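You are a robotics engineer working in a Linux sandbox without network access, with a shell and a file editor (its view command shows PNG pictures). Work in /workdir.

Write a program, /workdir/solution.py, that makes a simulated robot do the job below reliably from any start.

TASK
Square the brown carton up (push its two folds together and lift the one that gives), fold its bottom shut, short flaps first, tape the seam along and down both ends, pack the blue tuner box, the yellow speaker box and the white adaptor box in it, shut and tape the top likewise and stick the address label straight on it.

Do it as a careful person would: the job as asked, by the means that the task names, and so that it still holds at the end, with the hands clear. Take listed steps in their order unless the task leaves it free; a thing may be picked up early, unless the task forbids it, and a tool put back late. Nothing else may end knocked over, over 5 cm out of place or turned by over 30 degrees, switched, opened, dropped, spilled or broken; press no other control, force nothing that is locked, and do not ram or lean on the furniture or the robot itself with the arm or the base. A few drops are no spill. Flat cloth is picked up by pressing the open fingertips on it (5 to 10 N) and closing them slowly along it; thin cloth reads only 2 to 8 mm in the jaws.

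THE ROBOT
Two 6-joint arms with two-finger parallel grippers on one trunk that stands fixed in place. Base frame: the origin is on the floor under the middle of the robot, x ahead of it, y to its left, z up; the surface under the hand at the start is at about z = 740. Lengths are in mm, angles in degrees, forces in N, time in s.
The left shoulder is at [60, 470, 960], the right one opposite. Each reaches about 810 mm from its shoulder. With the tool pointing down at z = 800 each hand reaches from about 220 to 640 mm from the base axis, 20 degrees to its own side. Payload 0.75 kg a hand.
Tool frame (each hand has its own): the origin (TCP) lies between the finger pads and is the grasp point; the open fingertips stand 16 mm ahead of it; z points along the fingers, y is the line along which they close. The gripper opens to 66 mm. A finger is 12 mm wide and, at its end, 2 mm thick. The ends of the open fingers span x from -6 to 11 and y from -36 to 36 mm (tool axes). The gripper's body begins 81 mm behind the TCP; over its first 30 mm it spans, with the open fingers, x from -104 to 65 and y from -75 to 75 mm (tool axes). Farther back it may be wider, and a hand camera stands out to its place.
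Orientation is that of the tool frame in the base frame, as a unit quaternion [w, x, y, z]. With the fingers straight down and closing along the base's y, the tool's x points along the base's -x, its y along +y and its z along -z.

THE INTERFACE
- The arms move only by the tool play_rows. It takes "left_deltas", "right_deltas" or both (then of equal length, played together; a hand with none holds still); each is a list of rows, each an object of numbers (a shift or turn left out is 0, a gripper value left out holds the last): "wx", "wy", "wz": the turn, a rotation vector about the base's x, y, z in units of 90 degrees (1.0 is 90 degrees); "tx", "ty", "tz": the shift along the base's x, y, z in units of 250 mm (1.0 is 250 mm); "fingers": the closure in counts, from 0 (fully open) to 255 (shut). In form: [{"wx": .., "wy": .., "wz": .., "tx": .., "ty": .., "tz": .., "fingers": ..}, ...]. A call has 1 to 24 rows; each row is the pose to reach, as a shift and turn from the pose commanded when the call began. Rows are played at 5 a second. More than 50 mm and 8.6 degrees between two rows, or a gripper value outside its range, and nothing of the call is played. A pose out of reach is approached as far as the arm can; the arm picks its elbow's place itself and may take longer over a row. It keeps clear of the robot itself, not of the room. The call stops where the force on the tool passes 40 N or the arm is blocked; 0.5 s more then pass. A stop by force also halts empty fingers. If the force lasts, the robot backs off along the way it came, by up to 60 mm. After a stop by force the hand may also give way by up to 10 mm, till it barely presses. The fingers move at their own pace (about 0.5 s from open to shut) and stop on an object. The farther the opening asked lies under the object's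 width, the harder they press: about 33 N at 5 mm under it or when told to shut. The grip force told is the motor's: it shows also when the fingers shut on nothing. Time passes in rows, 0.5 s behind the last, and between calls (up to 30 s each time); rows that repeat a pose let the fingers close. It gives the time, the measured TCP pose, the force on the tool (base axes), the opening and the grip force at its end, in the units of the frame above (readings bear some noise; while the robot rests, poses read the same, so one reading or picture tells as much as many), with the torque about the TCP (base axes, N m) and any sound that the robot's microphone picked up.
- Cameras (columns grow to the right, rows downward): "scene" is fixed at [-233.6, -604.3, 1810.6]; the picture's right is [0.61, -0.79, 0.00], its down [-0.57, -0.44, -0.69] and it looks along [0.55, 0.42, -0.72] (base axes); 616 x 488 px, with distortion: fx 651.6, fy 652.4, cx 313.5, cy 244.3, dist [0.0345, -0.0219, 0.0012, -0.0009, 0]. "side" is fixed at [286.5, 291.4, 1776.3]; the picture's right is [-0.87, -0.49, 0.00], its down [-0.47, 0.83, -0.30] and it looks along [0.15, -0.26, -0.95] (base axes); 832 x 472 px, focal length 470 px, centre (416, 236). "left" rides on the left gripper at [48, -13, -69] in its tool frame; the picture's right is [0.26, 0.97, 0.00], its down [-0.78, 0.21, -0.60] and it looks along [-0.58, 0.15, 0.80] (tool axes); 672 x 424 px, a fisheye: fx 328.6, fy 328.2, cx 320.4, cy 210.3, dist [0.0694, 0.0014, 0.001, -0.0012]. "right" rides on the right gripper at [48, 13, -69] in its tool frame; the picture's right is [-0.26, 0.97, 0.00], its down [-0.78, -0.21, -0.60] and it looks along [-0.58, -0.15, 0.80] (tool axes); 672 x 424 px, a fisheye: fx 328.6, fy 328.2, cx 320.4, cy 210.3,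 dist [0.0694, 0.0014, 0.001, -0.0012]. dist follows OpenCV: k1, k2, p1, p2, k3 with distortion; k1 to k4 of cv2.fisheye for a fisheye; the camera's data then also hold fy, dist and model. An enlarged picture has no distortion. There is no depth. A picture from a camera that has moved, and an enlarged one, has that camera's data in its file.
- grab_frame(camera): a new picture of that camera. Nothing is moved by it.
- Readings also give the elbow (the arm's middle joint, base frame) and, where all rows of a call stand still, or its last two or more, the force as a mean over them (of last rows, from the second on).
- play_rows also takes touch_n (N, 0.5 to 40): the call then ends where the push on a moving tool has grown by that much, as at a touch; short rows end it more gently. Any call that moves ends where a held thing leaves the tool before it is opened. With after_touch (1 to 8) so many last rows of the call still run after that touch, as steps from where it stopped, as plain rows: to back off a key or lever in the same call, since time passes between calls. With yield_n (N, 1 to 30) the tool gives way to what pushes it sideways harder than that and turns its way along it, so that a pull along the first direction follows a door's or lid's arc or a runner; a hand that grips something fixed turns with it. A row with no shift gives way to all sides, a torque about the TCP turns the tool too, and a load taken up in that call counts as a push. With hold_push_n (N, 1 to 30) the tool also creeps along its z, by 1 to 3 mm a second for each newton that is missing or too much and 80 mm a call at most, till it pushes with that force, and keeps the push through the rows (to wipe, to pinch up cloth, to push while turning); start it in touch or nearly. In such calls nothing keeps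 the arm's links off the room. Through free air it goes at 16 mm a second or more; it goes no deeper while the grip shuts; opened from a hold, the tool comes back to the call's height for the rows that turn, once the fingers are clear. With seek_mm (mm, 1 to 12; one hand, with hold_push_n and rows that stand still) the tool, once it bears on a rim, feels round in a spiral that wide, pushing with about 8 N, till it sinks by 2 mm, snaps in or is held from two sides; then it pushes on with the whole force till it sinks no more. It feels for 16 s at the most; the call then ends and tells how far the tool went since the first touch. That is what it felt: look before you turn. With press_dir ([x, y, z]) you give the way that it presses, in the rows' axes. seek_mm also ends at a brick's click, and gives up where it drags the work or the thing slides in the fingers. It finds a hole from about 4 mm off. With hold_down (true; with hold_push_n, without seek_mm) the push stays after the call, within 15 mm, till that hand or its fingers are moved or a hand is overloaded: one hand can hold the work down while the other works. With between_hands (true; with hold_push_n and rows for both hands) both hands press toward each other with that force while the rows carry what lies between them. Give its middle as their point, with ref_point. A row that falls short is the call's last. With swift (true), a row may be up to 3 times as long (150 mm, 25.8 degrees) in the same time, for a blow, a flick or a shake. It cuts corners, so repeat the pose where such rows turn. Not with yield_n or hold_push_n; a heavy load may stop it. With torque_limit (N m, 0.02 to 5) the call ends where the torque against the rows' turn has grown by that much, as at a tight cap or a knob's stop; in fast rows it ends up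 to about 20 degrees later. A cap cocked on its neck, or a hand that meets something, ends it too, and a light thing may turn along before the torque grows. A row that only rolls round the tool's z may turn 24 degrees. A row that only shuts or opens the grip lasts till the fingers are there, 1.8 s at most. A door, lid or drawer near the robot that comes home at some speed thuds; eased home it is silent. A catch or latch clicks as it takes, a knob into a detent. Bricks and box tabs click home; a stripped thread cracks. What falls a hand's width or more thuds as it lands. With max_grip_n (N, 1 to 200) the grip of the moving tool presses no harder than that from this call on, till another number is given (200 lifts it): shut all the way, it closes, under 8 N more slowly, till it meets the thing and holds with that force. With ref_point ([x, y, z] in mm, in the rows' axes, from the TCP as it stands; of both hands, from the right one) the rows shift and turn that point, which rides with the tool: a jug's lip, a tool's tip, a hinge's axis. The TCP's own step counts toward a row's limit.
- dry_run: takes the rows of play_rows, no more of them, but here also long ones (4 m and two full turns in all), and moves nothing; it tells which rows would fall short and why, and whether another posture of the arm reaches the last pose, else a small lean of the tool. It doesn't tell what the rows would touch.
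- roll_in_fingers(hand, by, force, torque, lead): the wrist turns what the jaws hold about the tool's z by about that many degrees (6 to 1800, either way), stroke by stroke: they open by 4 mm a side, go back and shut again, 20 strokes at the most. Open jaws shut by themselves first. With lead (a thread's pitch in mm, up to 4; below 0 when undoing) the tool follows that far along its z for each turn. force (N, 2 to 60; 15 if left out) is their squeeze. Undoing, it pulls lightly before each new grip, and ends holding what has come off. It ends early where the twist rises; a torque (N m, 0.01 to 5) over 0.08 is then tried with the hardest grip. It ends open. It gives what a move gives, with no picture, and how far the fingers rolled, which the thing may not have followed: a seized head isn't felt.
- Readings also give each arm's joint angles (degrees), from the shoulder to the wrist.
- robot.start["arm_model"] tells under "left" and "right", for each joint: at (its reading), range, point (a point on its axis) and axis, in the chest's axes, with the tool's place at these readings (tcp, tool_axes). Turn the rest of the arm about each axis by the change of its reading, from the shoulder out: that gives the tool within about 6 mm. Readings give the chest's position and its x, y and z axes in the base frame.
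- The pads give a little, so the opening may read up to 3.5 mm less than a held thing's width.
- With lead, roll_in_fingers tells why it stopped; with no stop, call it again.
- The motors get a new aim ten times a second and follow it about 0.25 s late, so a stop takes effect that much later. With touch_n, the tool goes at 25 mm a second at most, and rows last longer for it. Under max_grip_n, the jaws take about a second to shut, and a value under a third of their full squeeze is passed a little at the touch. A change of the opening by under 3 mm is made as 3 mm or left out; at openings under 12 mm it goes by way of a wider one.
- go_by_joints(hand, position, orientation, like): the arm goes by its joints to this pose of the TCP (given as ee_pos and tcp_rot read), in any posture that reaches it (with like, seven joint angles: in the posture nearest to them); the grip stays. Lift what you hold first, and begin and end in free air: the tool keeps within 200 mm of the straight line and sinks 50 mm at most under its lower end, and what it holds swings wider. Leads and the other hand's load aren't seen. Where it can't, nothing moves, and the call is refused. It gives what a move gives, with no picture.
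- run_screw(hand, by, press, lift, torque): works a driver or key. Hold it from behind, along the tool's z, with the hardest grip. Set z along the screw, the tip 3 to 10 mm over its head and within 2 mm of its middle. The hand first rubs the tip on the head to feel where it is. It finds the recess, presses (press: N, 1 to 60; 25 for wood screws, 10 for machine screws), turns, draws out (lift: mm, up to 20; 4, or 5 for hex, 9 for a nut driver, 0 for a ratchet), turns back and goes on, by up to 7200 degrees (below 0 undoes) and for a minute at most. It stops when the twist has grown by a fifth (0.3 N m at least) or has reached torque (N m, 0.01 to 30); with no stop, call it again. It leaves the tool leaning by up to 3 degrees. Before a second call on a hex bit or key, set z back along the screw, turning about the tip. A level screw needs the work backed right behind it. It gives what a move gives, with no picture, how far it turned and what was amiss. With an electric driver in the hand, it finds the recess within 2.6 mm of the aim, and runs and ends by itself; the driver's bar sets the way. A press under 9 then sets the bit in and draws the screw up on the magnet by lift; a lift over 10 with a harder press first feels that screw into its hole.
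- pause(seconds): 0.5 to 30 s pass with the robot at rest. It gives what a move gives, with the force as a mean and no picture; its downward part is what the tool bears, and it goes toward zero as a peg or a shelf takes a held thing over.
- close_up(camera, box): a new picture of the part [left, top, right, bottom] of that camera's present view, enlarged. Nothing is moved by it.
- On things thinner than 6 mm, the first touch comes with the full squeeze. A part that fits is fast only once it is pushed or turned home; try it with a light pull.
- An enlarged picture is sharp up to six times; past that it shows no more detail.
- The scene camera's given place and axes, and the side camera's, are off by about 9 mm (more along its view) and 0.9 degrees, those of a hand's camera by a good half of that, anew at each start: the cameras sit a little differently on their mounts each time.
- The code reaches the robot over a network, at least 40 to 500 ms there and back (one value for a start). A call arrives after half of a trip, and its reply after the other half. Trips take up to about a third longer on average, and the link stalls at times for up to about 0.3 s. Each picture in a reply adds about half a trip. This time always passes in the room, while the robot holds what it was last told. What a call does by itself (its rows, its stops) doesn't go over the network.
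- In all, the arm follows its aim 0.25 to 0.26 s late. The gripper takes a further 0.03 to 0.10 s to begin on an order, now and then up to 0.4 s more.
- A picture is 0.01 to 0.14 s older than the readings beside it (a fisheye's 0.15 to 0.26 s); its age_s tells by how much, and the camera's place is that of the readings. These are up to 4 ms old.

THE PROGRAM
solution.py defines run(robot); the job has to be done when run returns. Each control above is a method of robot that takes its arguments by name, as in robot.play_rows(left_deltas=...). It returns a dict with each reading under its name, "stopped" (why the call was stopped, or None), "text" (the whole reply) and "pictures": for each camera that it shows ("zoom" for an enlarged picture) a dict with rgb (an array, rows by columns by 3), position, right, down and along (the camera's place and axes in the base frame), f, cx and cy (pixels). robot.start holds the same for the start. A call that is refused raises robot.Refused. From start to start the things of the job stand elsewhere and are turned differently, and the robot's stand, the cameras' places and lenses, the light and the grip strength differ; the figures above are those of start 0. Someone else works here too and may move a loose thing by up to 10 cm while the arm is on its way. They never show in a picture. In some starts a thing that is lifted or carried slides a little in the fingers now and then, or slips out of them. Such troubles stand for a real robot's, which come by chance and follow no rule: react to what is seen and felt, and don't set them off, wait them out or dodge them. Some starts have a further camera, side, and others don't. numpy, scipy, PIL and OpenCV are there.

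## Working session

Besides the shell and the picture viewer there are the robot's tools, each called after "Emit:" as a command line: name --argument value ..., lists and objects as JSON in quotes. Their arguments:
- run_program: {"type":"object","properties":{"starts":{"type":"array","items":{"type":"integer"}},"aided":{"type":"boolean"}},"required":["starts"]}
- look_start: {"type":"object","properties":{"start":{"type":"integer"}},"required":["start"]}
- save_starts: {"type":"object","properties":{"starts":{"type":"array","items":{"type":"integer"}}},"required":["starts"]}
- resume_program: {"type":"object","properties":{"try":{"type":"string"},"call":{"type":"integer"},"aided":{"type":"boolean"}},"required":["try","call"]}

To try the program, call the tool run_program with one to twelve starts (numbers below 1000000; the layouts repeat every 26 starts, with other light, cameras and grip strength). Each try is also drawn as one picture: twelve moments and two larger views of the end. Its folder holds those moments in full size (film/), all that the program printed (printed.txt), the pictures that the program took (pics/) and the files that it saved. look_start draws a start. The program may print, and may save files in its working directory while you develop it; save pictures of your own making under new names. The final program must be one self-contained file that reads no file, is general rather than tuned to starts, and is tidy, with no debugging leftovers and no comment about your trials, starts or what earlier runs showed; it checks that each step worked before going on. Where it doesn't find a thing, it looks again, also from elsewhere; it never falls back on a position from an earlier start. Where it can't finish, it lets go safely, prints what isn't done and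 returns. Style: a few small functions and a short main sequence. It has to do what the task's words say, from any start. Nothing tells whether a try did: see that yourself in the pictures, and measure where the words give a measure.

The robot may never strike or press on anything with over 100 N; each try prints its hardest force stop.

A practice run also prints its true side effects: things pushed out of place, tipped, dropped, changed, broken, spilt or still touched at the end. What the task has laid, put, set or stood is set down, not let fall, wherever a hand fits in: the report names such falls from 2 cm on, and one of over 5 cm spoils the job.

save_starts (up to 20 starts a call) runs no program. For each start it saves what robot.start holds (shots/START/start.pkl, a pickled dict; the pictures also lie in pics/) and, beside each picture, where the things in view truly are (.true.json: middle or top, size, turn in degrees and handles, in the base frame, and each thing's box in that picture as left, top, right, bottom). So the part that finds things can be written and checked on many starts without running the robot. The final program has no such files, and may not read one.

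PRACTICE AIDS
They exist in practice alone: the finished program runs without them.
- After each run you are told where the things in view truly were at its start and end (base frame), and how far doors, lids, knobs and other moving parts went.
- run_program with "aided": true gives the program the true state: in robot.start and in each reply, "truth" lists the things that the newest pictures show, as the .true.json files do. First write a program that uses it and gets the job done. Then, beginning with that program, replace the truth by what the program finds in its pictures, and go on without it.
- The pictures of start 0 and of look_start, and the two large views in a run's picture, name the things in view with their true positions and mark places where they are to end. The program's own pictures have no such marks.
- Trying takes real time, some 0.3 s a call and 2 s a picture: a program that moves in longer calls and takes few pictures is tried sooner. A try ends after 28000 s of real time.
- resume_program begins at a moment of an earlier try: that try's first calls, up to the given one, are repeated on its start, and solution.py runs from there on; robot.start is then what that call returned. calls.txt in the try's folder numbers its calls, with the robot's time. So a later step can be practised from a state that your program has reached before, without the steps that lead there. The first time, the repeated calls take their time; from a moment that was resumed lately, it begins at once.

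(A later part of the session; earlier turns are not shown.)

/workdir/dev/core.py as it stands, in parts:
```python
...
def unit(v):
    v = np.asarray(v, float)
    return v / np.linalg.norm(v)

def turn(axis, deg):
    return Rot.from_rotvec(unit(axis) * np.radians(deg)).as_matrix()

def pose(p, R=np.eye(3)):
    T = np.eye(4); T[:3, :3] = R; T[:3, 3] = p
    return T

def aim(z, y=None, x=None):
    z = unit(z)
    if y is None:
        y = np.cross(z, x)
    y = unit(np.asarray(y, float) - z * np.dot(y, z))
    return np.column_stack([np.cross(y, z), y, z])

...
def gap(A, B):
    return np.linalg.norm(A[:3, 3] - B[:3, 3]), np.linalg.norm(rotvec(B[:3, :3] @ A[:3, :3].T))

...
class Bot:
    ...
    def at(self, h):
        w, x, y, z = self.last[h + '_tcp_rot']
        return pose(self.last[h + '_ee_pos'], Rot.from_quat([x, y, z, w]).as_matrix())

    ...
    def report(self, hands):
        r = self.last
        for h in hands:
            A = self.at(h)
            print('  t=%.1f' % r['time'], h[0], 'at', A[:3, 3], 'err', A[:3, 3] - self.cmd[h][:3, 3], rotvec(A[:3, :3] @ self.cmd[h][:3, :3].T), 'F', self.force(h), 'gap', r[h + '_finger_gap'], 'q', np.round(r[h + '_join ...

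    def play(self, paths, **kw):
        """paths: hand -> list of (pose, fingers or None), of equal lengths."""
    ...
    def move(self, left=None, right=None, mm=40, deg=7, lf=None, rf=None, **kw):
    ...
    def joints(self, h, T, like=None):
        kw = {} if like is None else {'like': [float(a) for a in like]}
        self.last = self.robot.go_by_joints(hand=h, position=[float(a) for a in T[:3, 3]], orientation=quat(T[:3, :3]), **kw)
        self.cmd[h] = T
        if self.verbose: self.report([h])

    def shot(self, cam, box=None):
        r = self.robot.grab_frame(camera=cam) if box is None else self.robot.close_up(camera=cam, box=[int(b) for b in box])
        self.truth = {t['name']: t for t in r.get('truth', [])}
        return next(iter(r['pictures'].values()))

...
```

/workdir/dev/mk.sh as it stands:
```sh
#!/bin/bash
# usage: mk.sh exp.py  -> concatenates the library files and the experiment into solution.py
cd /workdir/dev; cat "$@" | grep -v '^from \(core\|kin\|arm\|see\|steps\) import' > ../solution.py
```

View /tmp/m.png

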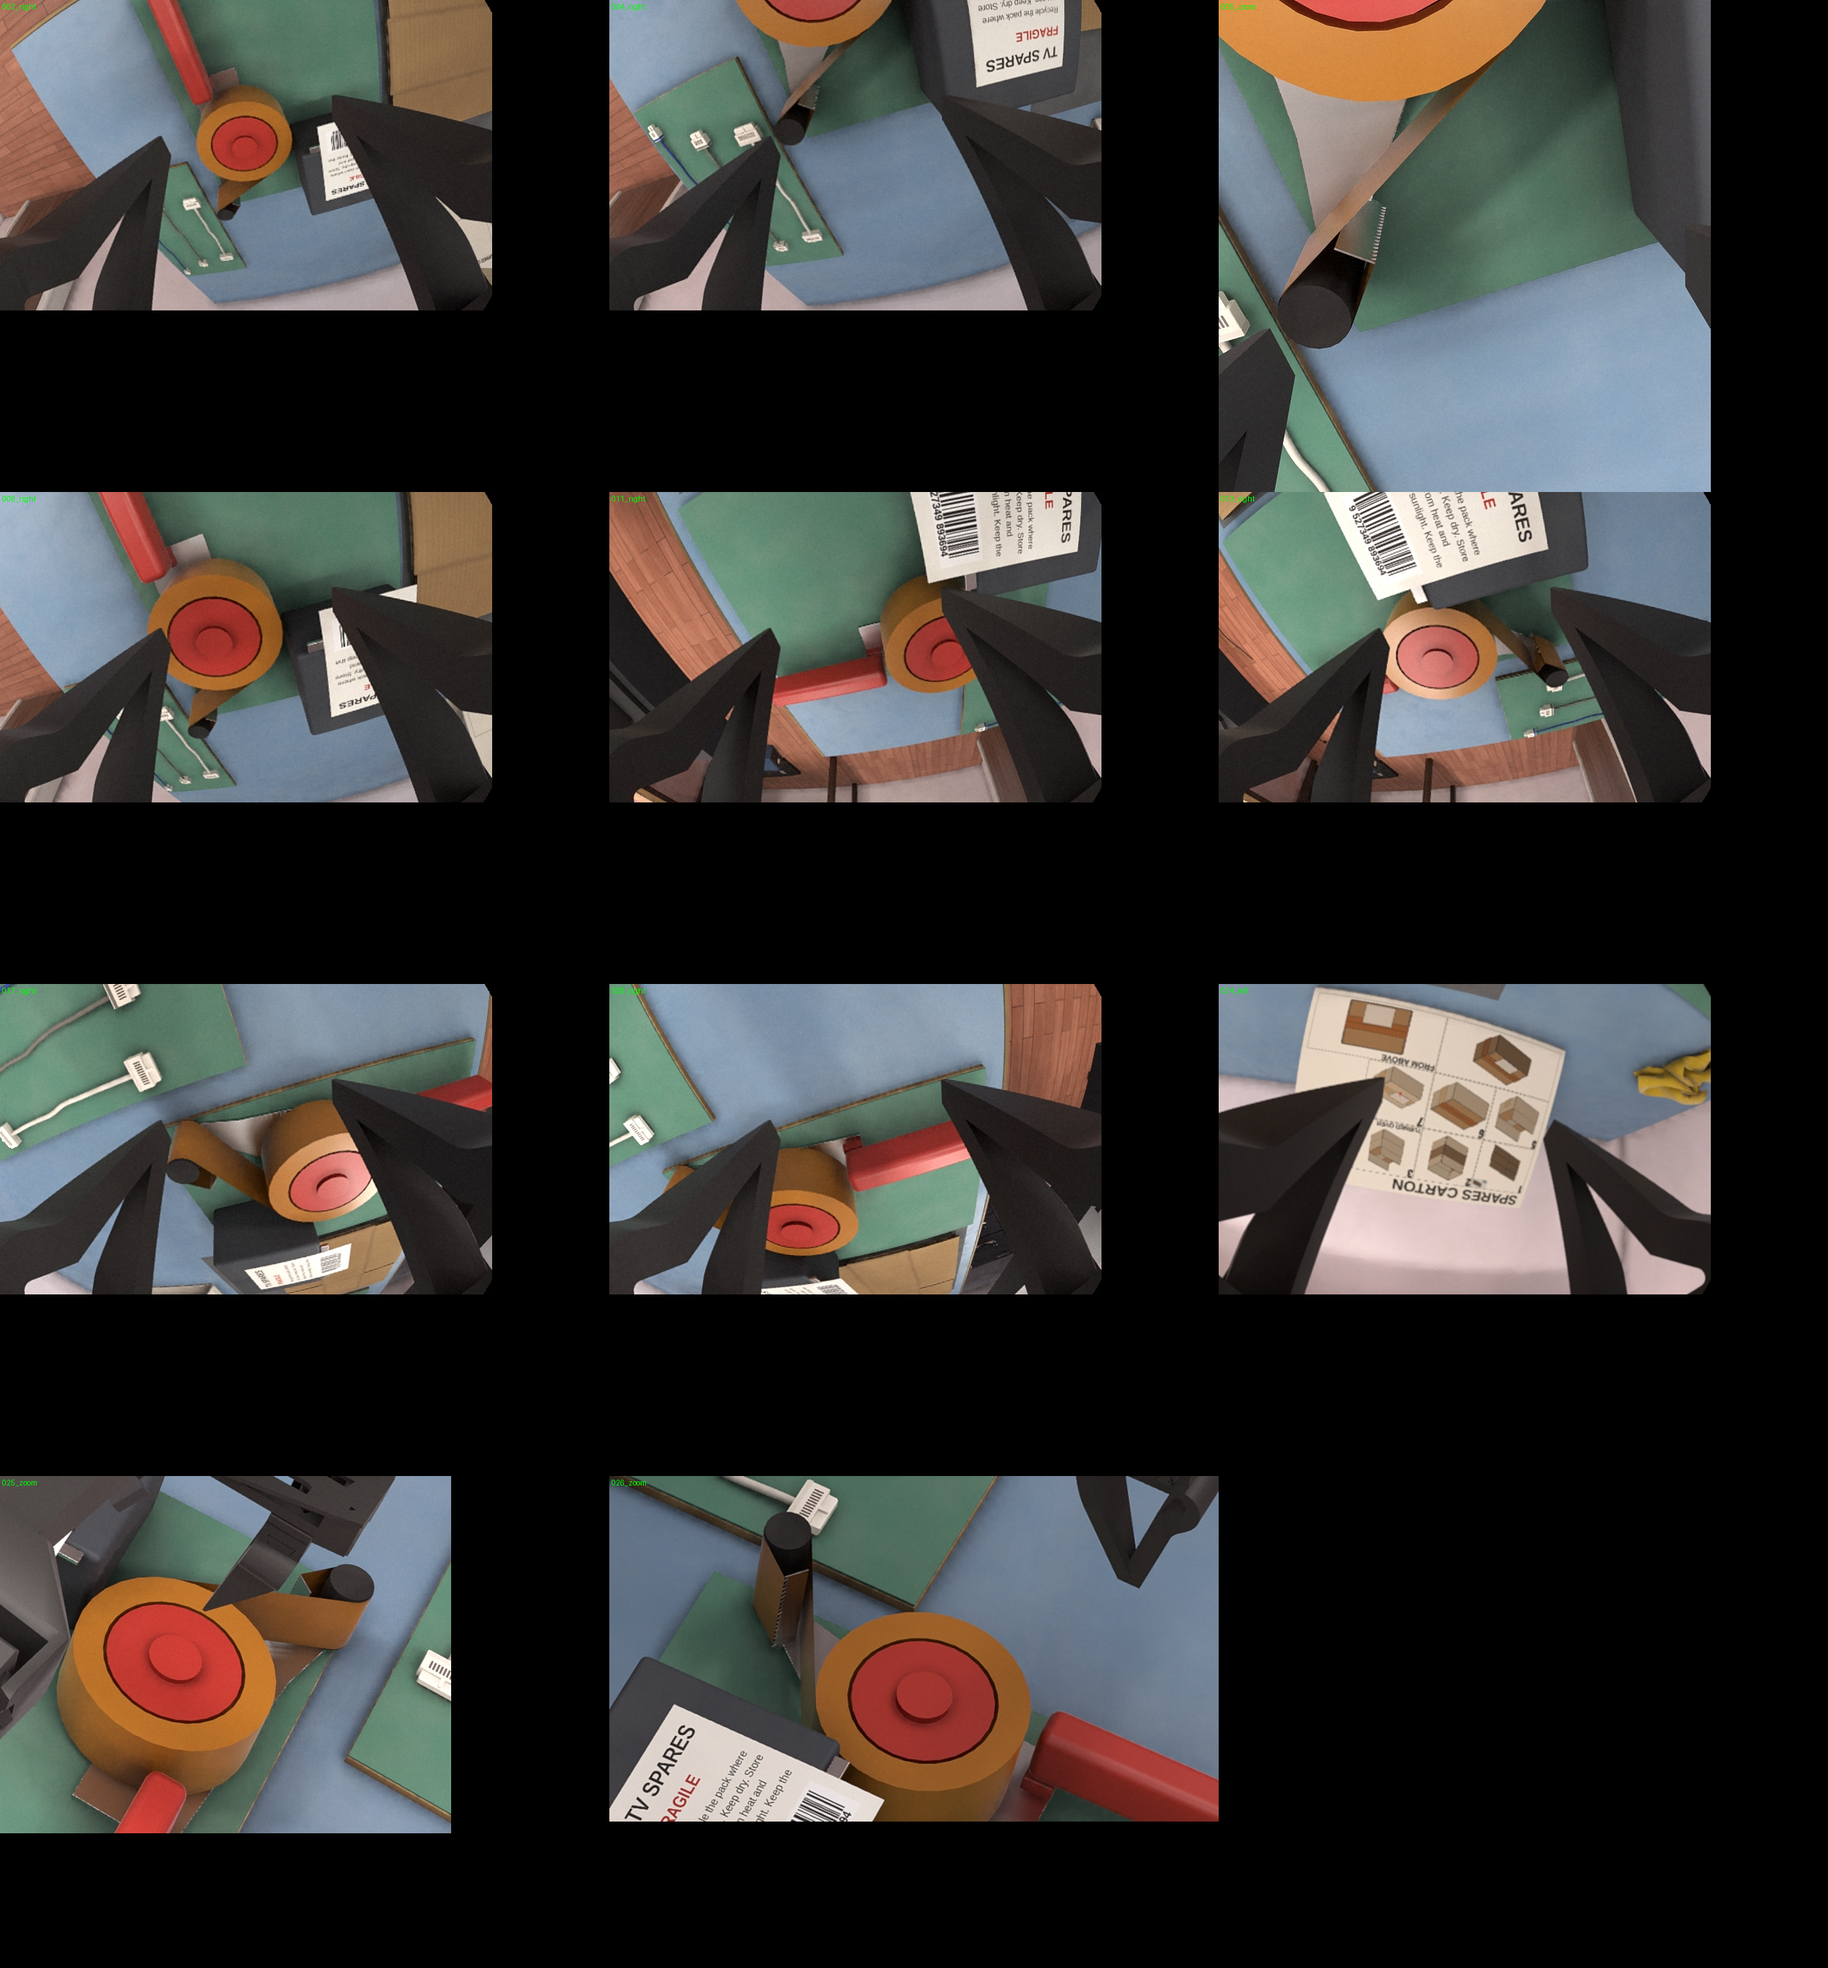

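```bash
cd /workdir/dev; cat >> core.py <<'E'

def project(pic, P):
    """Base-frame points -> pixels."""
    P = np.atleast_2d(P) - pic['position']
    c = P @ np.column_stack([pic['right'], pic['down'], pic['along']])
    d = pic.get('dist')
    if pic.get('model') == 'fisheye':
        r = np.hypot(c[:, 0], c[:, 1]); t = np.arctan2(r, c[:, 2]); t2 = np.minimum(t, 1.5) ** 2
        uv = c[:, :2] * (t * (1 + t2 * (d[0] + t2 * (d[1] + t2 * (d[2] + t2 * d[3])))) / np.maximum(r, 1e-9))[:, None]
    else:
        uv = c[:, :2] / np.maximum(c[:, 2:], 1e-3)
        if d is not None:
            x, y = uv.T; r2 = np.minimum(x * x + y * y, 1.0); k = 1 + r2 * (d[0] + r2 * (d[1] + r2 * d[4]))
            uv = np.column_stack([x * k + 2 * d[2] * x * y + d[3] * (r2 + 2 * x * x), y * k + d[2] * (r2 + 2 * y * y) + 2 * d[3] * x * y])
    return uv * [pic['f'], pic.get('fy', pic['f'])] + [pic['cx'], pic['cy']]

def around(pic, p, mm):
    u, v = project(pic, p)[0]; r = mm * pic['f'] / np.linalg.norm(np.array(p) - pic['position'])
    h, w = pic['rgb'].shape[:2]
    return [max(0, u - r), max(0, v - r), min(w, u + r), min(h, v + r)]
E
cat > e2.py <<'E'
def run(robot):
    b = Bot(robot); b.verbose=False
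    D = aim(-Z, Y)
    side = robot.start['pictures']['side']
    b.move(left=pose([300,480,1000], D))
    p = np.array([450,-50,1150.])
    view = unit(p - side['position'])
    z = unit(np.cross(view, np.cross([0.6,0.8,0], view)))
    for a, f in ((0,0),(90,0),(180,0),(0,255)):
        R = turn(z, -a) @ aim(z, x=-view)
        b.move(right=pose(p + 0*z, R), rf=f)
        b.move(right=pose(p + 0*z, R), rf=f)
        b.report(['right'])
        c = b.at('right')[:3,3]-90*b.at('right')[:3,2]
        pic=b.shot('side', around(side, c, 160))
        im=pic['rgb'].copy(); T=b.at('right')
        for zz in range(-200,21,20):
            for k in range(-100,101,20):
                q = [0,k,zz,1] if a!=90 else [k,0,zz,1]
                u,v=project(pic,(T@q)[:3])[0]
                cv2.circle(im,(int(u),int(v)),3 if (k==0 and zz==0) else 1,(255,0,0) if k>0 else (0,255,0),-1)
        cv2.imwrite(f'g{a}_{f}.png', im[:,:,::-1])
E
./mk.sh core.py e2.py
```

```text
(no output)
```

Emit:
run_program --starts '[0]'

```text
start 0: the program ran to its end; ended at 25 s after 14 calls; force stops 0; side effects: none; picture: runs/005_start0/film.png
truly, at the start (base frame, mm): brown carton middle [432.0, -24.0, 742.0], turned -88.0 degrees; blue tuner box middle [438.0, 407.0, 768.0], turned 5.0 degrees; brown carton inside top [387.0, -26.0, 829.0], turned -88.0 degrees; yellow speaker box middle [440.0, 312.0, 766.0], turned 1.0 degrees; white adaptor box middle [442.0, 212.0, 772.0], turned -2.0 degrees; address label middle [522.0, -402.0, 823.0], turned -89.0 degrees; order board middle [440.0, 302.0, 744.0], turned 1.0 degrees; brown carton front bottom flap middle [338.0, -27.0, 742.0], turned to -0.0 degrees (shut 90.0, open 0.0); brown carton back bottom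 flap middle [343.0, -197.0, 752.0], turned to 0.1 degrees (shut 90.0, open 0.0); brown carton left bottom flap middle [341.0, 8.0, 749.0], turned to 0.1 degrees (shut 90.0, open 0.0); brown carton back wall middle [437.0, -194.0, 752.0], turned to 178.0 degrees (shut 90.0, open 0.0); brown carton left wall middle [431.0, 11.0, 749.0], turned to 2.0 degrees (shut 90.0, open 0.0); brown carton right bottom flap middle [348.0, -232.0, 745.0], turned to -0.1 degrees (shut 90.0, open 0.0); brown carton right wall middle [438.0, -230.0, 745.0], turned to 2.0 degrees (shut 90.0, open 0.0); brown carton left top flap middle [521.0, 14.0, 749.0], turned to 0.1 degrees (shut 90.0, open 0.0); brown carton front top flap middle [526.0, -21.0, 742.0], turned to -0.0 degrees (shut 90.0, open 0.0)
truly, at the end (base frame, mm): brown carton middle [432.0, -24.0, 742.0], turned -88.0 degrees; blue tuner box middle [438.0, 407.0, 768.0], turned 5.0 degrees; brown carton inside top [387.0, -26.0, 829.0], turned -88.0 degrees; yellow speaker box middle [440.0, 312.0, 766.0], turned 1.0 degrees; white adaptor box middle [442.0, 212.0, 772.0], turned -2.0 degrees; address label middle [522.0, -402.0, 823.0], turned -89.0 degrees; order board middle [440.0, 302.0, 744.0], turned 1.0 degrees; brown carton left wall middle [431.0, 11.0, 749.0], turned to 2.0 degrees (shut 90.0, open 0.0); brown carton left top flap middle [521.0, 14.0, 749.0], turned to 0.1 degrees (shut 90.0, open 0.0); brown carton front top flap middle [526.0, -21.0, 742.0], turned to -0.0 degrees (shut 90.0, open 0.0); brown carton left bottom flap middle [341.0, 8.0, 749.0], turned to 0.1 degrees (shut 90.0, open 0.0); brown carton back wall middle [437.0, -194.0, 752.0], turned to 178.0 degrees (shut 90.0, open 0.0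); brown carton front bottom flap middle [338.0, -27.0, 742.0], turned to -0.0 degrees (shut 90.0, open 0.0); brown carton back top flap middle [531.0, -191.0, 752.0], turned to 0.1 degrees (shut 90.0, open 0.0); brown carton back bottom flap middle [343.0, -197.0, 752.0], turned to 0.1 degrees (shut 90.0, open 0.0); yellow cloth middle [670.0, 484.0, 760.0], its own corners [[577.0, 554.0, 741.0], [612.0, 452.0, 741.0], [732.0, 389.0, 741.0], [663.0, 570.0, 758.0]], 22% lying open
truly, parts that move: brown carton front bottom flap turns from 90 (shut) to 0 (open) degrees: -0 at the start, -0 to -0 on the way, -0 at the end; brown carton back bottom flap turns from 90 (shut) to 0 (open) degrees: 0.1 at the start, 0.1 to 0.1 on the way, 0.1 at the end; brown carton left bottom flap turns from 90 (shut) to 0 (open) degrees: 0.1 at the start, 0.1 to 0.1 on the way, 0.1 at the end; brown carton back wall turns from 90 (shut) to 0 (open) degrees: 178 at the start, 178 to 178 on the way, 178 at the end; brown carton left wall turns from 90 (shut) to 0 (open) degrees: 2 at the start, 2 to 2 on the way, 2 at the end; brown carton right bottom flap turns from 90 (shut) to 0 (open) degrees: -0.1 at the start, -0.1 to -0.1 on the way, -0.1 at the end; brown carton right wall turns from 90 (shut) to 0 (open) degrees: 2 at the start, 2 to 2 on the way, 2 at the end; brown carton left top flap turns from 90 (shut) to 0 (open) degrees: 0.1 at the start, 0.1 to 0.1 on the way, 0.1 at the end
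  t=7.7 r at [ 454.6  -51.6 1142.1] err [ 4.6 -1.6 -7.9] [-2.3  2.1 -0.3] F [-1.1 -3.  -3.5] gap 66.1 q [ 47.   6.   0.  96.  -9.   4. 160.]  
  t=12.2 r at [ 454.6  -50.  1147.3] err [ 4.6  0.  -2.7] [-1.1  0.8 -1.1] F [ 2.4  2.5 -0.8] gap 66.1 q [ 48.   6.   0.  96. -41.   3. 103.]  
  t=16.7 r at [ 453.2  -48.6 1147.8] err [ 3.2  1.4 -2.2] [-0.2  0.  -0.3] F [ 2.3  4.4 -0.6] gap 66.1 q [ 47.   6.   0.  96. -69.   1.  40.]  
  t=24.4 r at [ 453.8  -50.6 1144.4] err [ 3.8 -0.6 -5.6] [-1.1  1.8  0.2] F [2.7 2.1 1.9] gap 0.0 q [  47.    5.    0.   96. -176.   -3.  -32.]
```

```bash
cd /workdir; ls runs/*/ | tail -20; dev/mont.py last 'g' -c 2 -s 0.8
```

```text
runs/004_start0/:
calls.txt
film
film.png
pics
printed.txt
solution.py

runs/005_start0/:
calls.txt
film
film.png
g0_0.png
g0_255.png
g180_0.png
g90_0.png
pics
printed.txt
solution.py
/workdir/runs/005_start0 4 (1330, 754)
```

View /tmp/m.png

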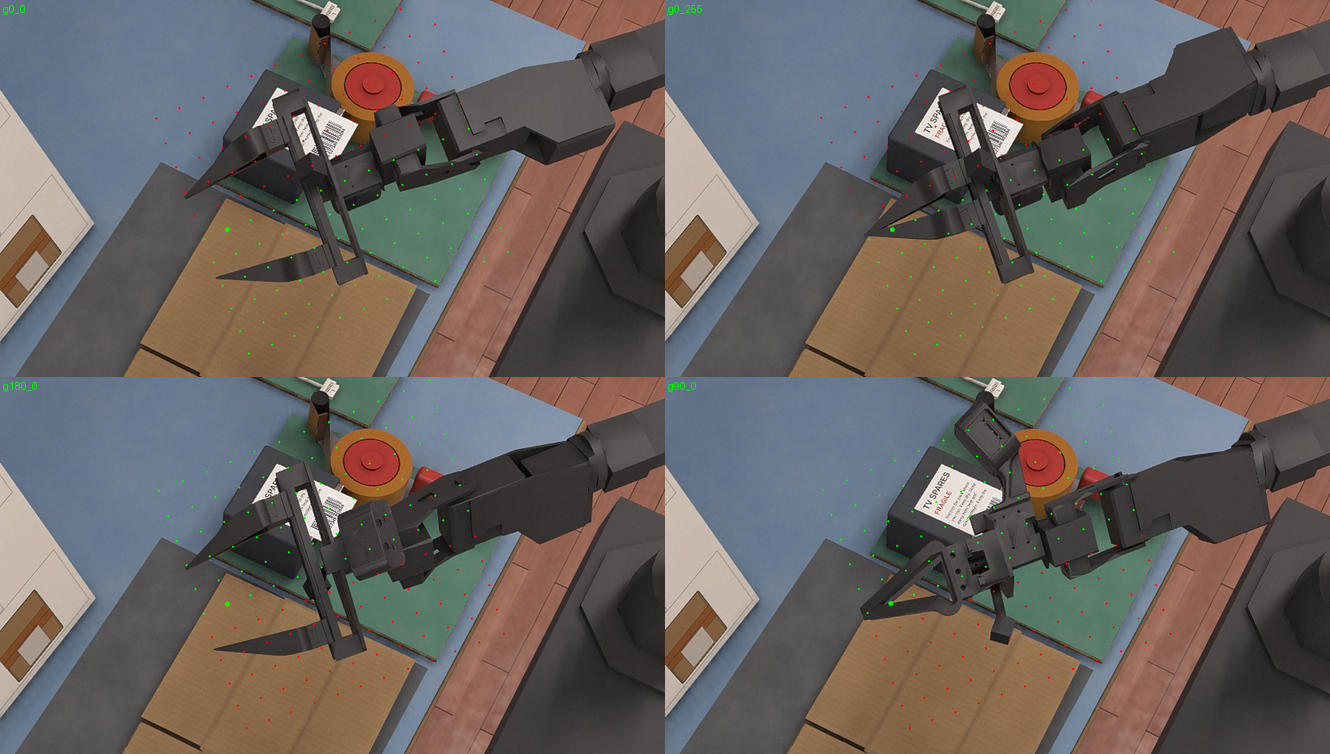

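```bash
cd /workdir; python3 - <<'E'
from PIL import Image
a=Image.open('runs/005_start0/g90_0.png').crop((200,10,560,380)).resize((720,740),Image.LANCZOS)
b=Image.open('runs/005_start0/g0_255.png').crop((200,10,560,380)).resize((720,740),Image.LANCZOS)
o=Image.new('RGB',(1440,740));o.paste(a,(0,0));o.paste(b,(720,0))
o=o.point(lambda v:int(255*(v/255)**0.6))
o.save('/tmp/m.png')
E
```

```text
(no output)
```

View /tmp/m.png

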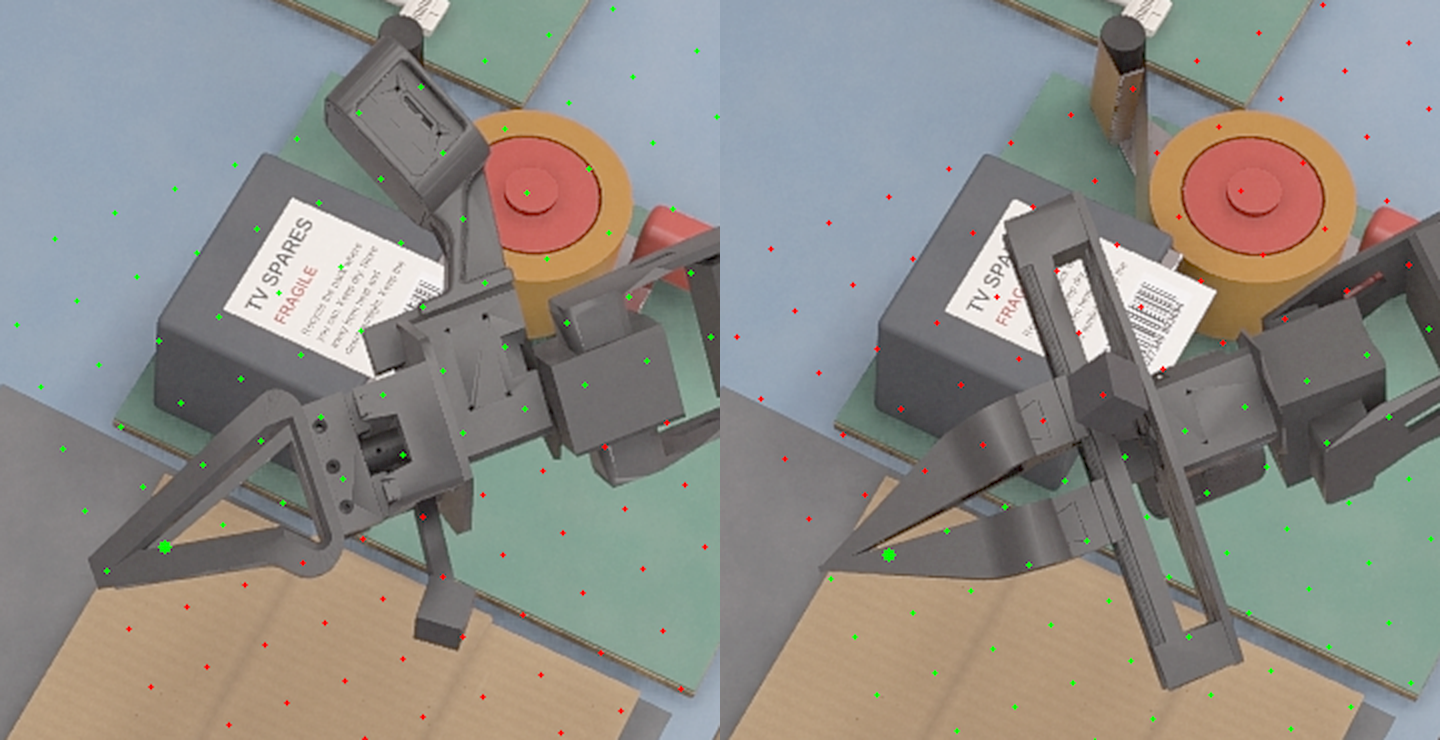

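```bash
cd /workdir/dev; cat > dbg.py <<'E'

def truth_line(b):
    t = b.truth; s = []
    c = t.get('brown carton')
    if c: s.append('C %s yaw %s tilt %s' % (c['centre'], c['yaw'], c['tilt']))
    for n, v in t.items():
        if 'now' in v: s.append('%s=%.0f' % (''.join(w[0] for w in n.split()[2:]), v['now']))
    print('   TRUTH', ' '.join(s))

def peek(b, cam='scene', p=None, mm=260):
    pic = b.robot.start['pictures'].get(cam)
    if p is None: b.shot(cam)
    else: b.shot(cam, around(pic, p, mm))
    truth_line(b)

def tool(tip, z, y=None, x=None, ahead=17):
    R = aim(z, y, x)
    return pose(np.asarray(tip, float) - ahead * R[:, 2], R)
E
cat > e3.py <<'E'
def run(robot):
    b = Bot(robot)
    t = {x['name']: x for x in robot.start['truth']}
    c = t['brown carton']; R = turn(Z, c['yaw'] + 90); C = pose([*c['centre'][:2], 740], R)
    P = lambda *p: (C @ [*p, 1])[:3]
    V = lambda *v: R @ np.array(v, float)
    s, k = np.sin(np.radians(45)), np.cos(np.radians(45))
    L = lambda y, z, a=45: tool(P(0, y, z), V(0, -np.sin(np.radians(a)), -np.cos(np.radians(a))), x=V(0, 1, -1))
    Rr = lambda y, z, a=25: tool(P(-15, y, z), V(0, np.sin(np.radians(a)), -np.cos(np.radians(a))), x=V(0, -1, -1))
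    b.move(left=L(135, 80, 35), right=Rr(-302, 120), lf=0, rf=255)
    b.move(left=L(135, 10, 35), right=Rr(-302, 20))
    peek(b, 'side', P(0, -80, 50), 330)
    b.move(left=L(135, -8, 35), touch_n=5, mm=4)
    b.move(right=Rr(-302, -8), touch_n=5, mm=4)
    peek(b, 'side', P(0, -80, 50), 330)
    b.move(left=L(118, 3, 35), right=Rr(-282, 6), mm=4)
    peek(b, 'side', P(0, -80, 50), 330)
    for a in (5, 10, 20, 30, 45):
        b.move(right=Rr(-120 - 160 * np.cos(np.radians(a)), 4 + 160 * np.sin(np.radians(a)), 25 + a), left=L(118, 3, 35), mm=8)
        peek(b, 'scene', P(0, -80, 50), 330)
E
./mk.sh core.py dbg.py e3.py
```

```text
(no output)
```

Emit:
run_program --starts '[0]' --aided true

```text
start 0: the program ran to its end; ended at 19 s after 18 calls; force stops 0; side effects: order adaptor is still touched; picture: runs/006_start0/film.png
truly, at the start (base frame, mm): brown carton middle [432.0, -24.0, 742.0], turned -88.0 degrees; blue tuner box middle [438.0, 407.0, 768.0], turned 5.0 degrees; brown carton inside top [387.0, -26.0, 829.0], turned -88.0 degrees; yellow speaker box middle [440.0, 312.0, 766.0], turned 1.0 degrees; white adaptor box middle [442.0, 212.0, 772.0], turned -2.0 degrees; address label middle [522.0, -402.0, 823.0], turned -89.0 degrees; order board middle [440.0, 302.0, 744.0], turned 1.0 degrees; brown carton front bottom flap middle [338.0, -27.0, 742.0], turned to -0.0 degrees (shut 90.0, open 0.0); brown carton back bottom flap middle [343.0, -197.0, 752.0], turned to 0.1 degrees (shut 90.0, open 0.0); brown carton left bottom flap middle [341.0, 8.0, 749.0], turned to 0.1 degrees (shut 90.0, open 0.0); brown carton back wall middle [437.0, -194.0, 752.0], turned to 178.0 degrees (shut 90.0, open 0.0); brown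 carton left wall middle [431.0, 11.0, 749.0], turned to 2.0 degrees (shut 90.0, open 0.0); brown carton right bottom flap middle [348.0, -232.0, 745.0], turned to -0.1 degrees (shut 90.0, open 0.0); brown carton right wall middle [438.0, -230.0, 745.0], turned to 2.0 degrees (shut 90.0, open 0.0); brown carton left top flap middle [521.0, 14.0, 749.0], turned to 0.1 degrees (shut 90.0, open 0.0); brown carton front top flap middle [526.0, -21.0, 742.0], turned to -0.0 degrees (shut 90.0, open 0.0)
truly, at the end (base frame, mm): brown carton middle [431.0, -23.0, 742.0], turned -88.0 degrees; blue tuner box middle [438.0, 407.0, 768.0], turned 5.0 degrees; brown carton inside top [387.0, -24.0, 828.0], turned -88.0 degrees; yellow speaker box middle [440.0, 312.0, 766.0], turned 1.0 degrees; white adaptor box middle [442.0, 202.0, 779.0], turned -2.0 degrees; address label middle [522.0, -402.0, 823.0], turned -89.0 degrees; brown carton left wall middle [430.0, 12.0, 749.0], turned to 2.0 degrees (shut 90.0, open 0.0); brown carton left bottom flap middle [340.0, 9.0, 749.0], turned to 0.1 degrees (shut 90.0, open 0.0); brown carton left top flap middle [520.0, 15.0, 749.0], turned to 0.1 degrees (shut 90.0, open 0.0); brown carton right wall middle [439.0, -228.0, 745.0], turned to 2.0 degrees (shut 90.0, open 0.0); brown carton back wall middle [437.0, -193.0, 752.0], turned to 178.0 degrees (shut 90.0, open 0.0); brown carton front bottom flap middle [338.0, -26.0, 742.0], turned to -0.0 degrees (shut 90.0, open 0.0); brown carton right bottom flap middle [349.0, -231.0, 745.0], turned to -0.1 degrees (shut 90.0, open 0.0); brown carton front top flap middle [525.0, -19.0, 742.0], turned to -0.0 degrees (shut 90.0, open 0.0); brown carton back bottom flap middle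 [344.0, -196.0, 752.0], turned to 0.1 degrees (shut 90.0, open 0.0); brown carton back top flap middle [531.0, -189.0, 752.0], turned to 0.1 degrees (shut 90.0, open 0.0)
truly, parts that move: brown carton front bottom flap turns from 90 (shut) to 0 (open) degrees: -0 at the start, -0 to -0 on the way, -0 at the end; brown carton back bottom flap turns from 90 (shut) to 0 (open) degrees: 0.1 at the start, 0.1 to 0.1 on the way, 0.1 at the end; brown carton left bottom flap turns from 90 (shut) to 0 (open) degrees: 0.1 at the start, 0.1 to 0.1 on the way, 0.1 at the end; brown carton back wall turns from 90 (shut) to 0 (open) degrees: 178 at the start, 178 to 178 on the way, 178 at the end; brown carton left wall turns from 90 (shut) to 0 (open) degrees: 2 at the start, 2 to 2 on the way, 2 at the end; brown carton right bottom flap turns from 90 (shut) to 0 (open) degrees: -0.1 at the start, -0.1 to -0.1 on the way, -0.1 at the end; brown carton right wall turns from 90 (shut) to 0 (open) degrees: 2 at the start, 2 to 2 on the way, 2 at the end; brown carton left top flap turns from 90 (shut) to 0 (open) degrees: 0.1 at the start, 0.1 to 0.1 on the way, 0.1 at the end
24.0, 742.0] yaw -88.0 tilt 0 rw=2 lw=2 rbf=-0 lbf=0 bw=178 ltf=0 bbf=0 fbf=-0
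  t=10.2 l at [426.2  98.4 774.5] err [-1.3 -5.3 17.6] [-1.3  0.   0. ] F [-12.5   5.6  18.5] gap 66.1 q [  35.   39.    0.   97.   58.   34. -100.]  
  t=10.2 r at [ 425.7 -315.7  768.9] err [-1.4 -2.2  7.5] [ 0.2  0.3 -0.3] F [-5.4 -2.3  4.7] gap 0.0 q [  11.   29.    0.  115.   41.   40. -114.]  
   TRUTH C [432.0, -24.0, 743.0] yaw -88.0 tilt 1 lw=2 rw=2 rbf=-0 lbf=0 bw=178 ltf=0 bbf=0 fbf=-0
  t=11.8 l at [426.4  97.9 774.5] err [-1.1 -5.8 17.6] [-1.3  0.1  0.2] F [-11.9   5.8  17.7] gap 66.1 q [  35.   39.    0.   97.   58.   34. -100.]  
  t=11.8 r at [ 427.6 -311.3  775.9] err [0.5 0.9 3.2] [-0.3  0.1 -0.4] F [1.  1.7 0.7] gap 0.0 q [   9.   29.    0.  114.   47.   42. -120.]  
   TRUTH C [431.0, -23.0, 742.0] yaw -88.0 tilt 0 lw=2 rw=2 rbf=-0 lbf=0 bw=178 ltf=0 bbf=0 fbf=-0
  t=13.1 l at [426.8  97.5 774.5] err [-0.7 -6.2 17.6] [-1.3  0.1  0.2] F [-10.3   5.4  17.5] gap 66.1 q [  35.   40.    0.   97.   58.   34. -100.]  
  t=13.1 r at [ 426.7 -311.6  784.1] err [-0.3  0.1 -1.6] [-0.3  0.5 -0.5] F [ 4.9  1.9 -4.1] gap 0.0 q [   7.   29.    0.  115.   52.   46. -125.]  
   TRUTH C [431.0, -23.0, 742.0] yaw -88.0 tilt 0 lw=2 rw=2 lbf=0 rbf=-0 bw=178 ltf=0 bbf=0 fbf=-0
  t=14.9 l at [427.1  97.3 774.5] err [-0.4 -6.4 17.6] [-1.3 -0.1  0.2] F [-10.4   3.6  17.8] gap 66.1 q [  35.   40.    0.   97.   58.   34. -100.]  
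  t=14.9 r at [ 424.8 -306.3  805.3] err [-2.1  0.4 -5.4] [-0.6  1.4 -0.5] F [ 6.2  1.4 -6.6] gap 0.0 q [   4.   29.    0.  115.   60.   54. -132.]  
   TRUTH C [431.0, -23.0, 742.0] yaw -88.0 tilt 0 lw=2 rw=2 lbf=0 rbf=-0 bw=178 ltf=0 bbf=0 fbf=-0 ftf=-0
  t=16.6 l at [427.3  97.2 774.5] err [-0.2 -6.5 17.6] [-1.3 -0.1  0.2] F [-9.   3.8 17.2] gap 66.1 q [  35.   40.    0.   97.   58.   34. -100.]  
  t=16.6 r at [ 424.8 -295.7  831.7] err [-1.7  1.1 -2.1] [-0.5  1.2 -0.2] F [ 0.7  1.1 -1.8] gap 0.0 q [   2.   29.    0.  115.   67.   62. -138.]  
   TRUTH C [431.0, -23.0, 742.0] yaw -88.0 tilt 0 lw=2 rw=2 lbf=0 ltf=0 bw=178 rbf=-0 fbf=-0 bbf=0 ftf=-0 btf=0
  t=18.6 l at [427.6  96.8 774.3] err [ 0.1 -6.9 17.4] [-1.3 -0.2  0.3] F [-9.5  3.  16.4] gap 66.1 q [  35.   40.    0.   97.   58.   34. -100.]  
  t=18.6 r at [ 427.2 -274.5  868.4] err [ 1.5 -1.   5.4] [-0.6  0.5 -0.6] F [-4.6 -0.7  3.7] gap 0.0 q [   1.   31.    0.  115.   78.   73. -144.]  
   TRUTH C [431.0, -23.0, 742.0] yaw -88.0 tilt 0 lw=2 lbf=0 ltf=0 rw=2 bw=178 fbf=-0 rbf=-0 ftf=-0 bbf=0 btf=0
```

```bash
cd /workdir; dev/mont.py last '0' -c 3 -s 0.6
```

```text
/workdir/runs/006_start0 8 (1497, 876)
```

View /tmp/m.png

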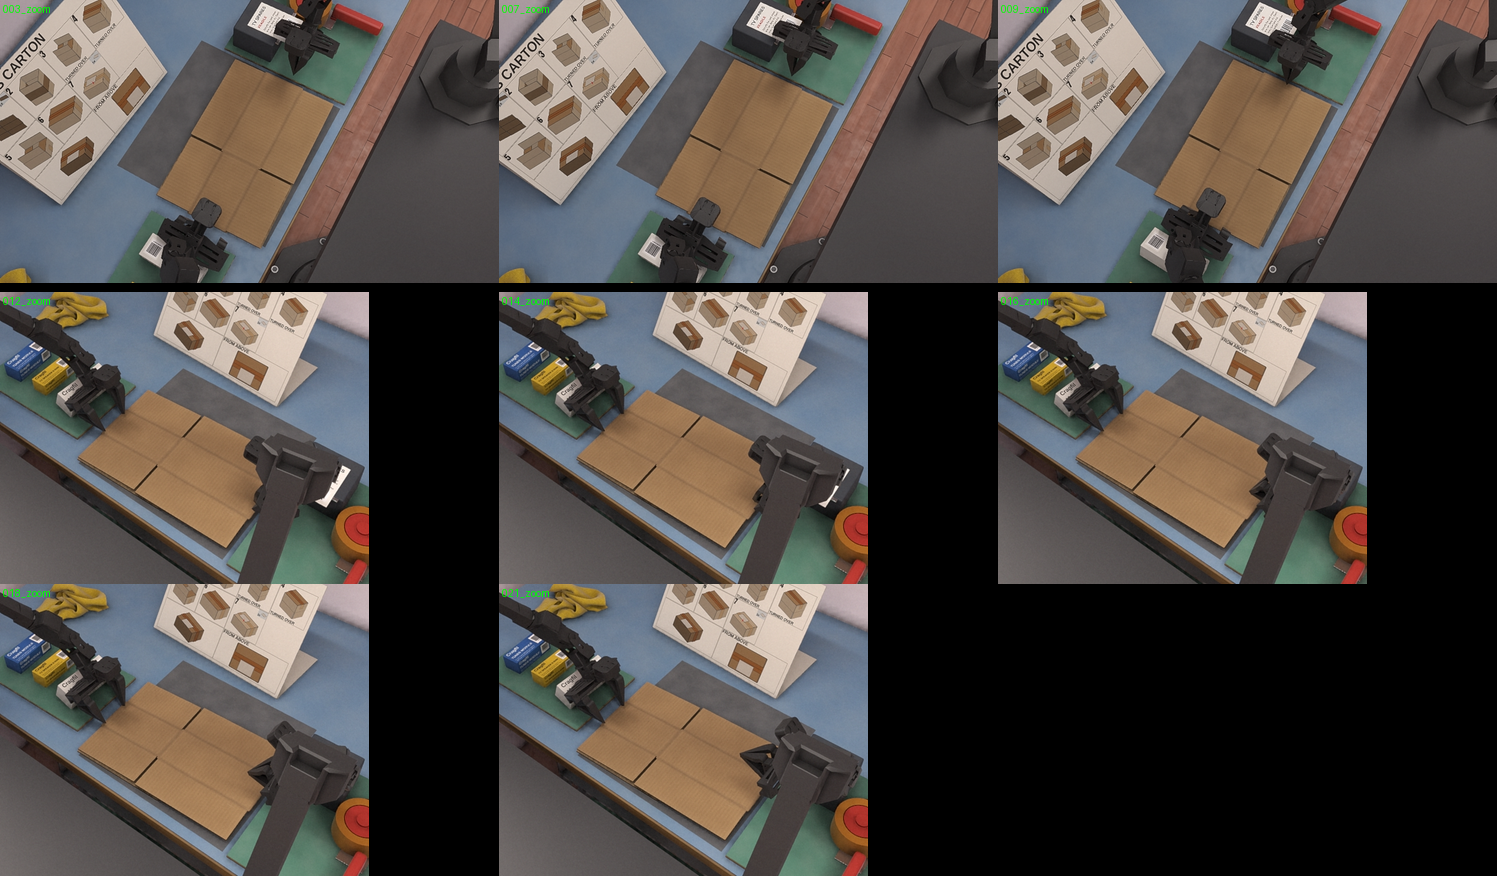

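```bash
cd /workdir/dev; cat > arm.py <<'E'
from core import *

SIDE = {'left': 1, 'right': -1}
LIMITS = np.array([[-175, 175], [-104, 70], [2, 178], [-175, 175], [-105, 126], [-175, 175]], float)
FLANGE = np.array([[0., 0, 1], [0, 1, 0], [-1, 0, 0]])

def rx(a): c, s = np.cos(np.radians(a)), np.sin(np.radians(a)); return np.array([[1, 0, 0], [0, c, -s], [0, s, c]])
def ry(a): c, s = np.cos(np.radians(a)), np.sin(np.radians(a)); return np.array([[c, 0, s], [0, 1, 0], [-s, 0, c]])
def rz(a): c, s = np.cos(np.radians(a)), np.sin(np.radians(a)); return np.array([[c, -s, 0], [s, c, 0], [0, 0, 1]])

def links(h, q):
    """Shoulder, elbow, wrist, forearm axes and tool pose at these six joint angles."""
    m = -SIDE[h]
    shoulder = np.array([60., 470 * SIDE[h], 960])
    R = rz(m * q[0]) @ ry(q[1]); elbow = shoulder + R @ [59.6, 0, 300]
    F = R @ ry(q[2] - 90); wrist = elbow + F @ [300., 0, 0]
    R = F @ rx(m * q[3]) @ ry(q[4]) @ rx(m * q[5])
    return shoulder, elbow, wrist, F, pose(wrist + R @ [199.8, 0, 0], R @ FLANGE)

def fk(h, q):
    return links(h, q)[-1]

def ik(h, T, near):
    """The joint angles for a tool pose that lie nearest to `near`; None if it is out of reach."""
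    m = -SIDE[h]
    w = T[:3, 3] - 199.8 * T[:3, 2] - [60., 470 * SIDE[h], 960]
    a, r, d = np.hypot(59.6, 300), np.hypot(w[0], w[1]), np.linalg.norm(w)
    if d > a + 299.9 or d < 20: return None
    lean = np.degrees(np.arctan2(59.6, 300))
    q0 = np.degrees(np.arctan2(w[1], w[0]))
    q1 = np.degrees(np.arctan2(r, w[2]) - np.arccos((a * a + d * d - 300 ** 2) / (2 * a * d))) - lean
    q2 = np.degrees(np.arccos((d * d - a * a - 300 ** 2) / (600 * a))) + lean
    W = (rz(q0) @ ry(q1 + q2 - 90)).T @ T[:3, :3] @ FLANGE.T
    best = None
    for s in (1, -1):
        q = np.array([m * q0, q1, q2, m * np.degrees(np.arctan2(s * W[1, 0], -s * W[2, 0])),
                      s * np.degrees(np.arccos(np.clip(W[0, 0], -1, 1))), m * np.degrees(np.arctan2(s * W[0, 1], s * W[0, 2]))])
        q[[3, 5]] += 360 * np.round((np.asarray(near)[[3, 5]] - q[[3, 5]]) / 360)
        if best is None or np.abs(q - near).sum() < np.abs(best - near).sum(): best = q
    return best

def six(r, h):
    return np.delete(np.array(r[h + '_joint angles'], float), 2)
E
cat > e4.py <<'E'
import pickle
def run(robot):
    b = Bot(robot); b.verbose = False
    rng = np.random.default_rng(0); log = []
    home = {h: np.array([15, 5, 95, 0, 65, 0.]) for h in SIDE}
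    prev = {h: six(robot.start, h) for h in SIDE}
    for i in range(60):
        goal = {}
        for h in SIDE:
            while True:
                if i % 3 == 0: q = home[h] + rng.uniform(-1, 1, 6) * [20, 35, 35, 60, 35, 80]
                else: q = prev[h] + rng.uniform(-1, 1, 6) * (2.5 if i % 3 == 1 else 8)
                T = fk(h, q)
                if T[2, 3] > 920 and T[0, 3] < 680 and T[1, 3] * SIDE[h] > 160: break
            goal[h] = q
        n = 24 if i % 3 == 0 else int(rng.integers(4, 8))
        paths = {h: [(fk(h, prev[h] + (goal[h] - prev[h]) * (k + 1) / n), None) for k in range(n)] for h in SIDE}
        try: b.play(paths)
        except robot.Refused as e:
            n = 48; paths = {h: [(fk(h, prev[h] + (goal[h] - prev[h]) * (k + 1) / n), None) for k in range(n)] for h in SIDE}; b.play(paths)
        r1 = {k: v for k, v in b.last.items() if k not in ('pictures', 'truth')}
        r2 = robot.pause(seconds=1.0)
        log.append((prev, goal, n, r1, {k: v for k, v in r2.items() if k not in ('pictures', 'truth')}))
        prev = goal
    pickle.dump(log, open('log.pkl', 'wb'))
E
./mk.sh core.py arm.py dbg.py e4.py; python3 - <<'E'
import pickle
from arm import *
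for s in range(3):
  r=pickle.load(open(f'/workdir/shots/{s}/start.pkl','rb'))
  for h in SIDE:
    w,x,y,z=r[h+'_tcp_rot']; T=pose(r[h+'_ee_pos'],Rot.from_quat([x,y,z,w]).as_matrix())
    q=six(r,h); print(gap(fk(h,q),T), ik(h,T,q)-q)
E
head -c 1500 ../runs/006_start0/printed.txt
```

```text
(np.float64(0.5950453598468454), np.float64(0.15362361073562453)) [-0.  -0.1  0.  -0.  -0.   0.1]
(np.float64(0.4946153749288451), np.float64(0.06154597330000029)) [ 0. -0. -0. -0. -0.  0.]
(np.float64(0.5358459276246025), np.float64(0.13678670556285158)) [-0.  -0.1  0.1 -0.  -0.   0.1]
(np.float64(0.4890729193374097), np.float64(0.10761867526914433)) [ 0.   0.1 -0.1  0.1  0.1  0. ]
(np.float64(0.32893649443476436), np.float64(0.16237444282266306)) [ 0.  -0.   0.  -0.  -0.1  0.1]
(np.float64(0.2757499173008347), np.float64(0.09471070198515068)) [ 0.   0.   0.  -0.  -0.   0.1]
  t=3.5 l at [421.9 124.9 835.9] err [-5.   4.2  2. ] [ 0.   1.1 -0.4] F [-8.9  4.5  2.5] gap 66.1 q [ 32.  29.   0. 100.  48.  40. -91.]  
  t=3.5 r at [ 423.6 -334.5  881.5] err [-4.2 -1.   6.1] [0.2 1.6 0.3] F [-9.7 -0.7 -1. ] gap 0.0 q [   8.   14.    0.  111.   30.   58. -102.]  
  t=4.7 l at [423.  122.9 772.5] err [-3.9  2.2  8.6] [-0.4  1.4 -0.3] F [-10.1   8.2  12.1] gap 66.1 q [  32.   38.    0.  100.   58.   36. -102.]  
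  t=4.7 r at [ 425.4 -334.6  786.8] err [-2.4 -1.1 11.4] [0.6 1.1 0.6] F [2.6 1.1 4.5] gap 0.0 q [   8.   27.    0.  114.   38.   44. -114.]  
   TRUTH C [432.0, -24.0, 742.0] yaw -88.0 tilt 0 lw=2 rw=2 rbf=-0 lbf=0 bw=178 ltf=0 bbf=0 fbf=-0
  t=6.2 l at [424.5 122.4 772.8] err [-2.4  1.7 26.9] [-0.8  1.5  0.2] F [-1.1 -0.6  3.4] gap 66.1 q [  32.   38.    0.  100.   58.   35. -102.] stopped in row 3 (left hand): the force on the tool changed by as much as was asked; the commanded pose now lies on the row's line, as far along as the tool got 
  t=7.7 r at [ 426.3 -335.   780.5] err [-1.5 -1.5 33.1] [0.6 0.5 0.9] F [ 3.9  0.3 -4.3] gap 0.0 q [   7.   28.    0.  115.   39.   43. -116.] stopped in row 4 (right hand): the force on the tool changed by as much as was asked; the commanded pose now lies on the row's line, as far along as the tool got 
   TRUTH C [432.0, -24.0, 742.0] yaw -88.0 tilt 0 rw=2 lw=2 rbf=-0 lbf=0 bw=178 ltf=0 bbf=0 fbf=-0
  t=10.2 l at [426.2  98.4 774.5] err [-1.3 -5.3 17.6] [-1.3  0.   0. ] F [-12.5   5.6  18.5] gap 66.1 q [  3
```

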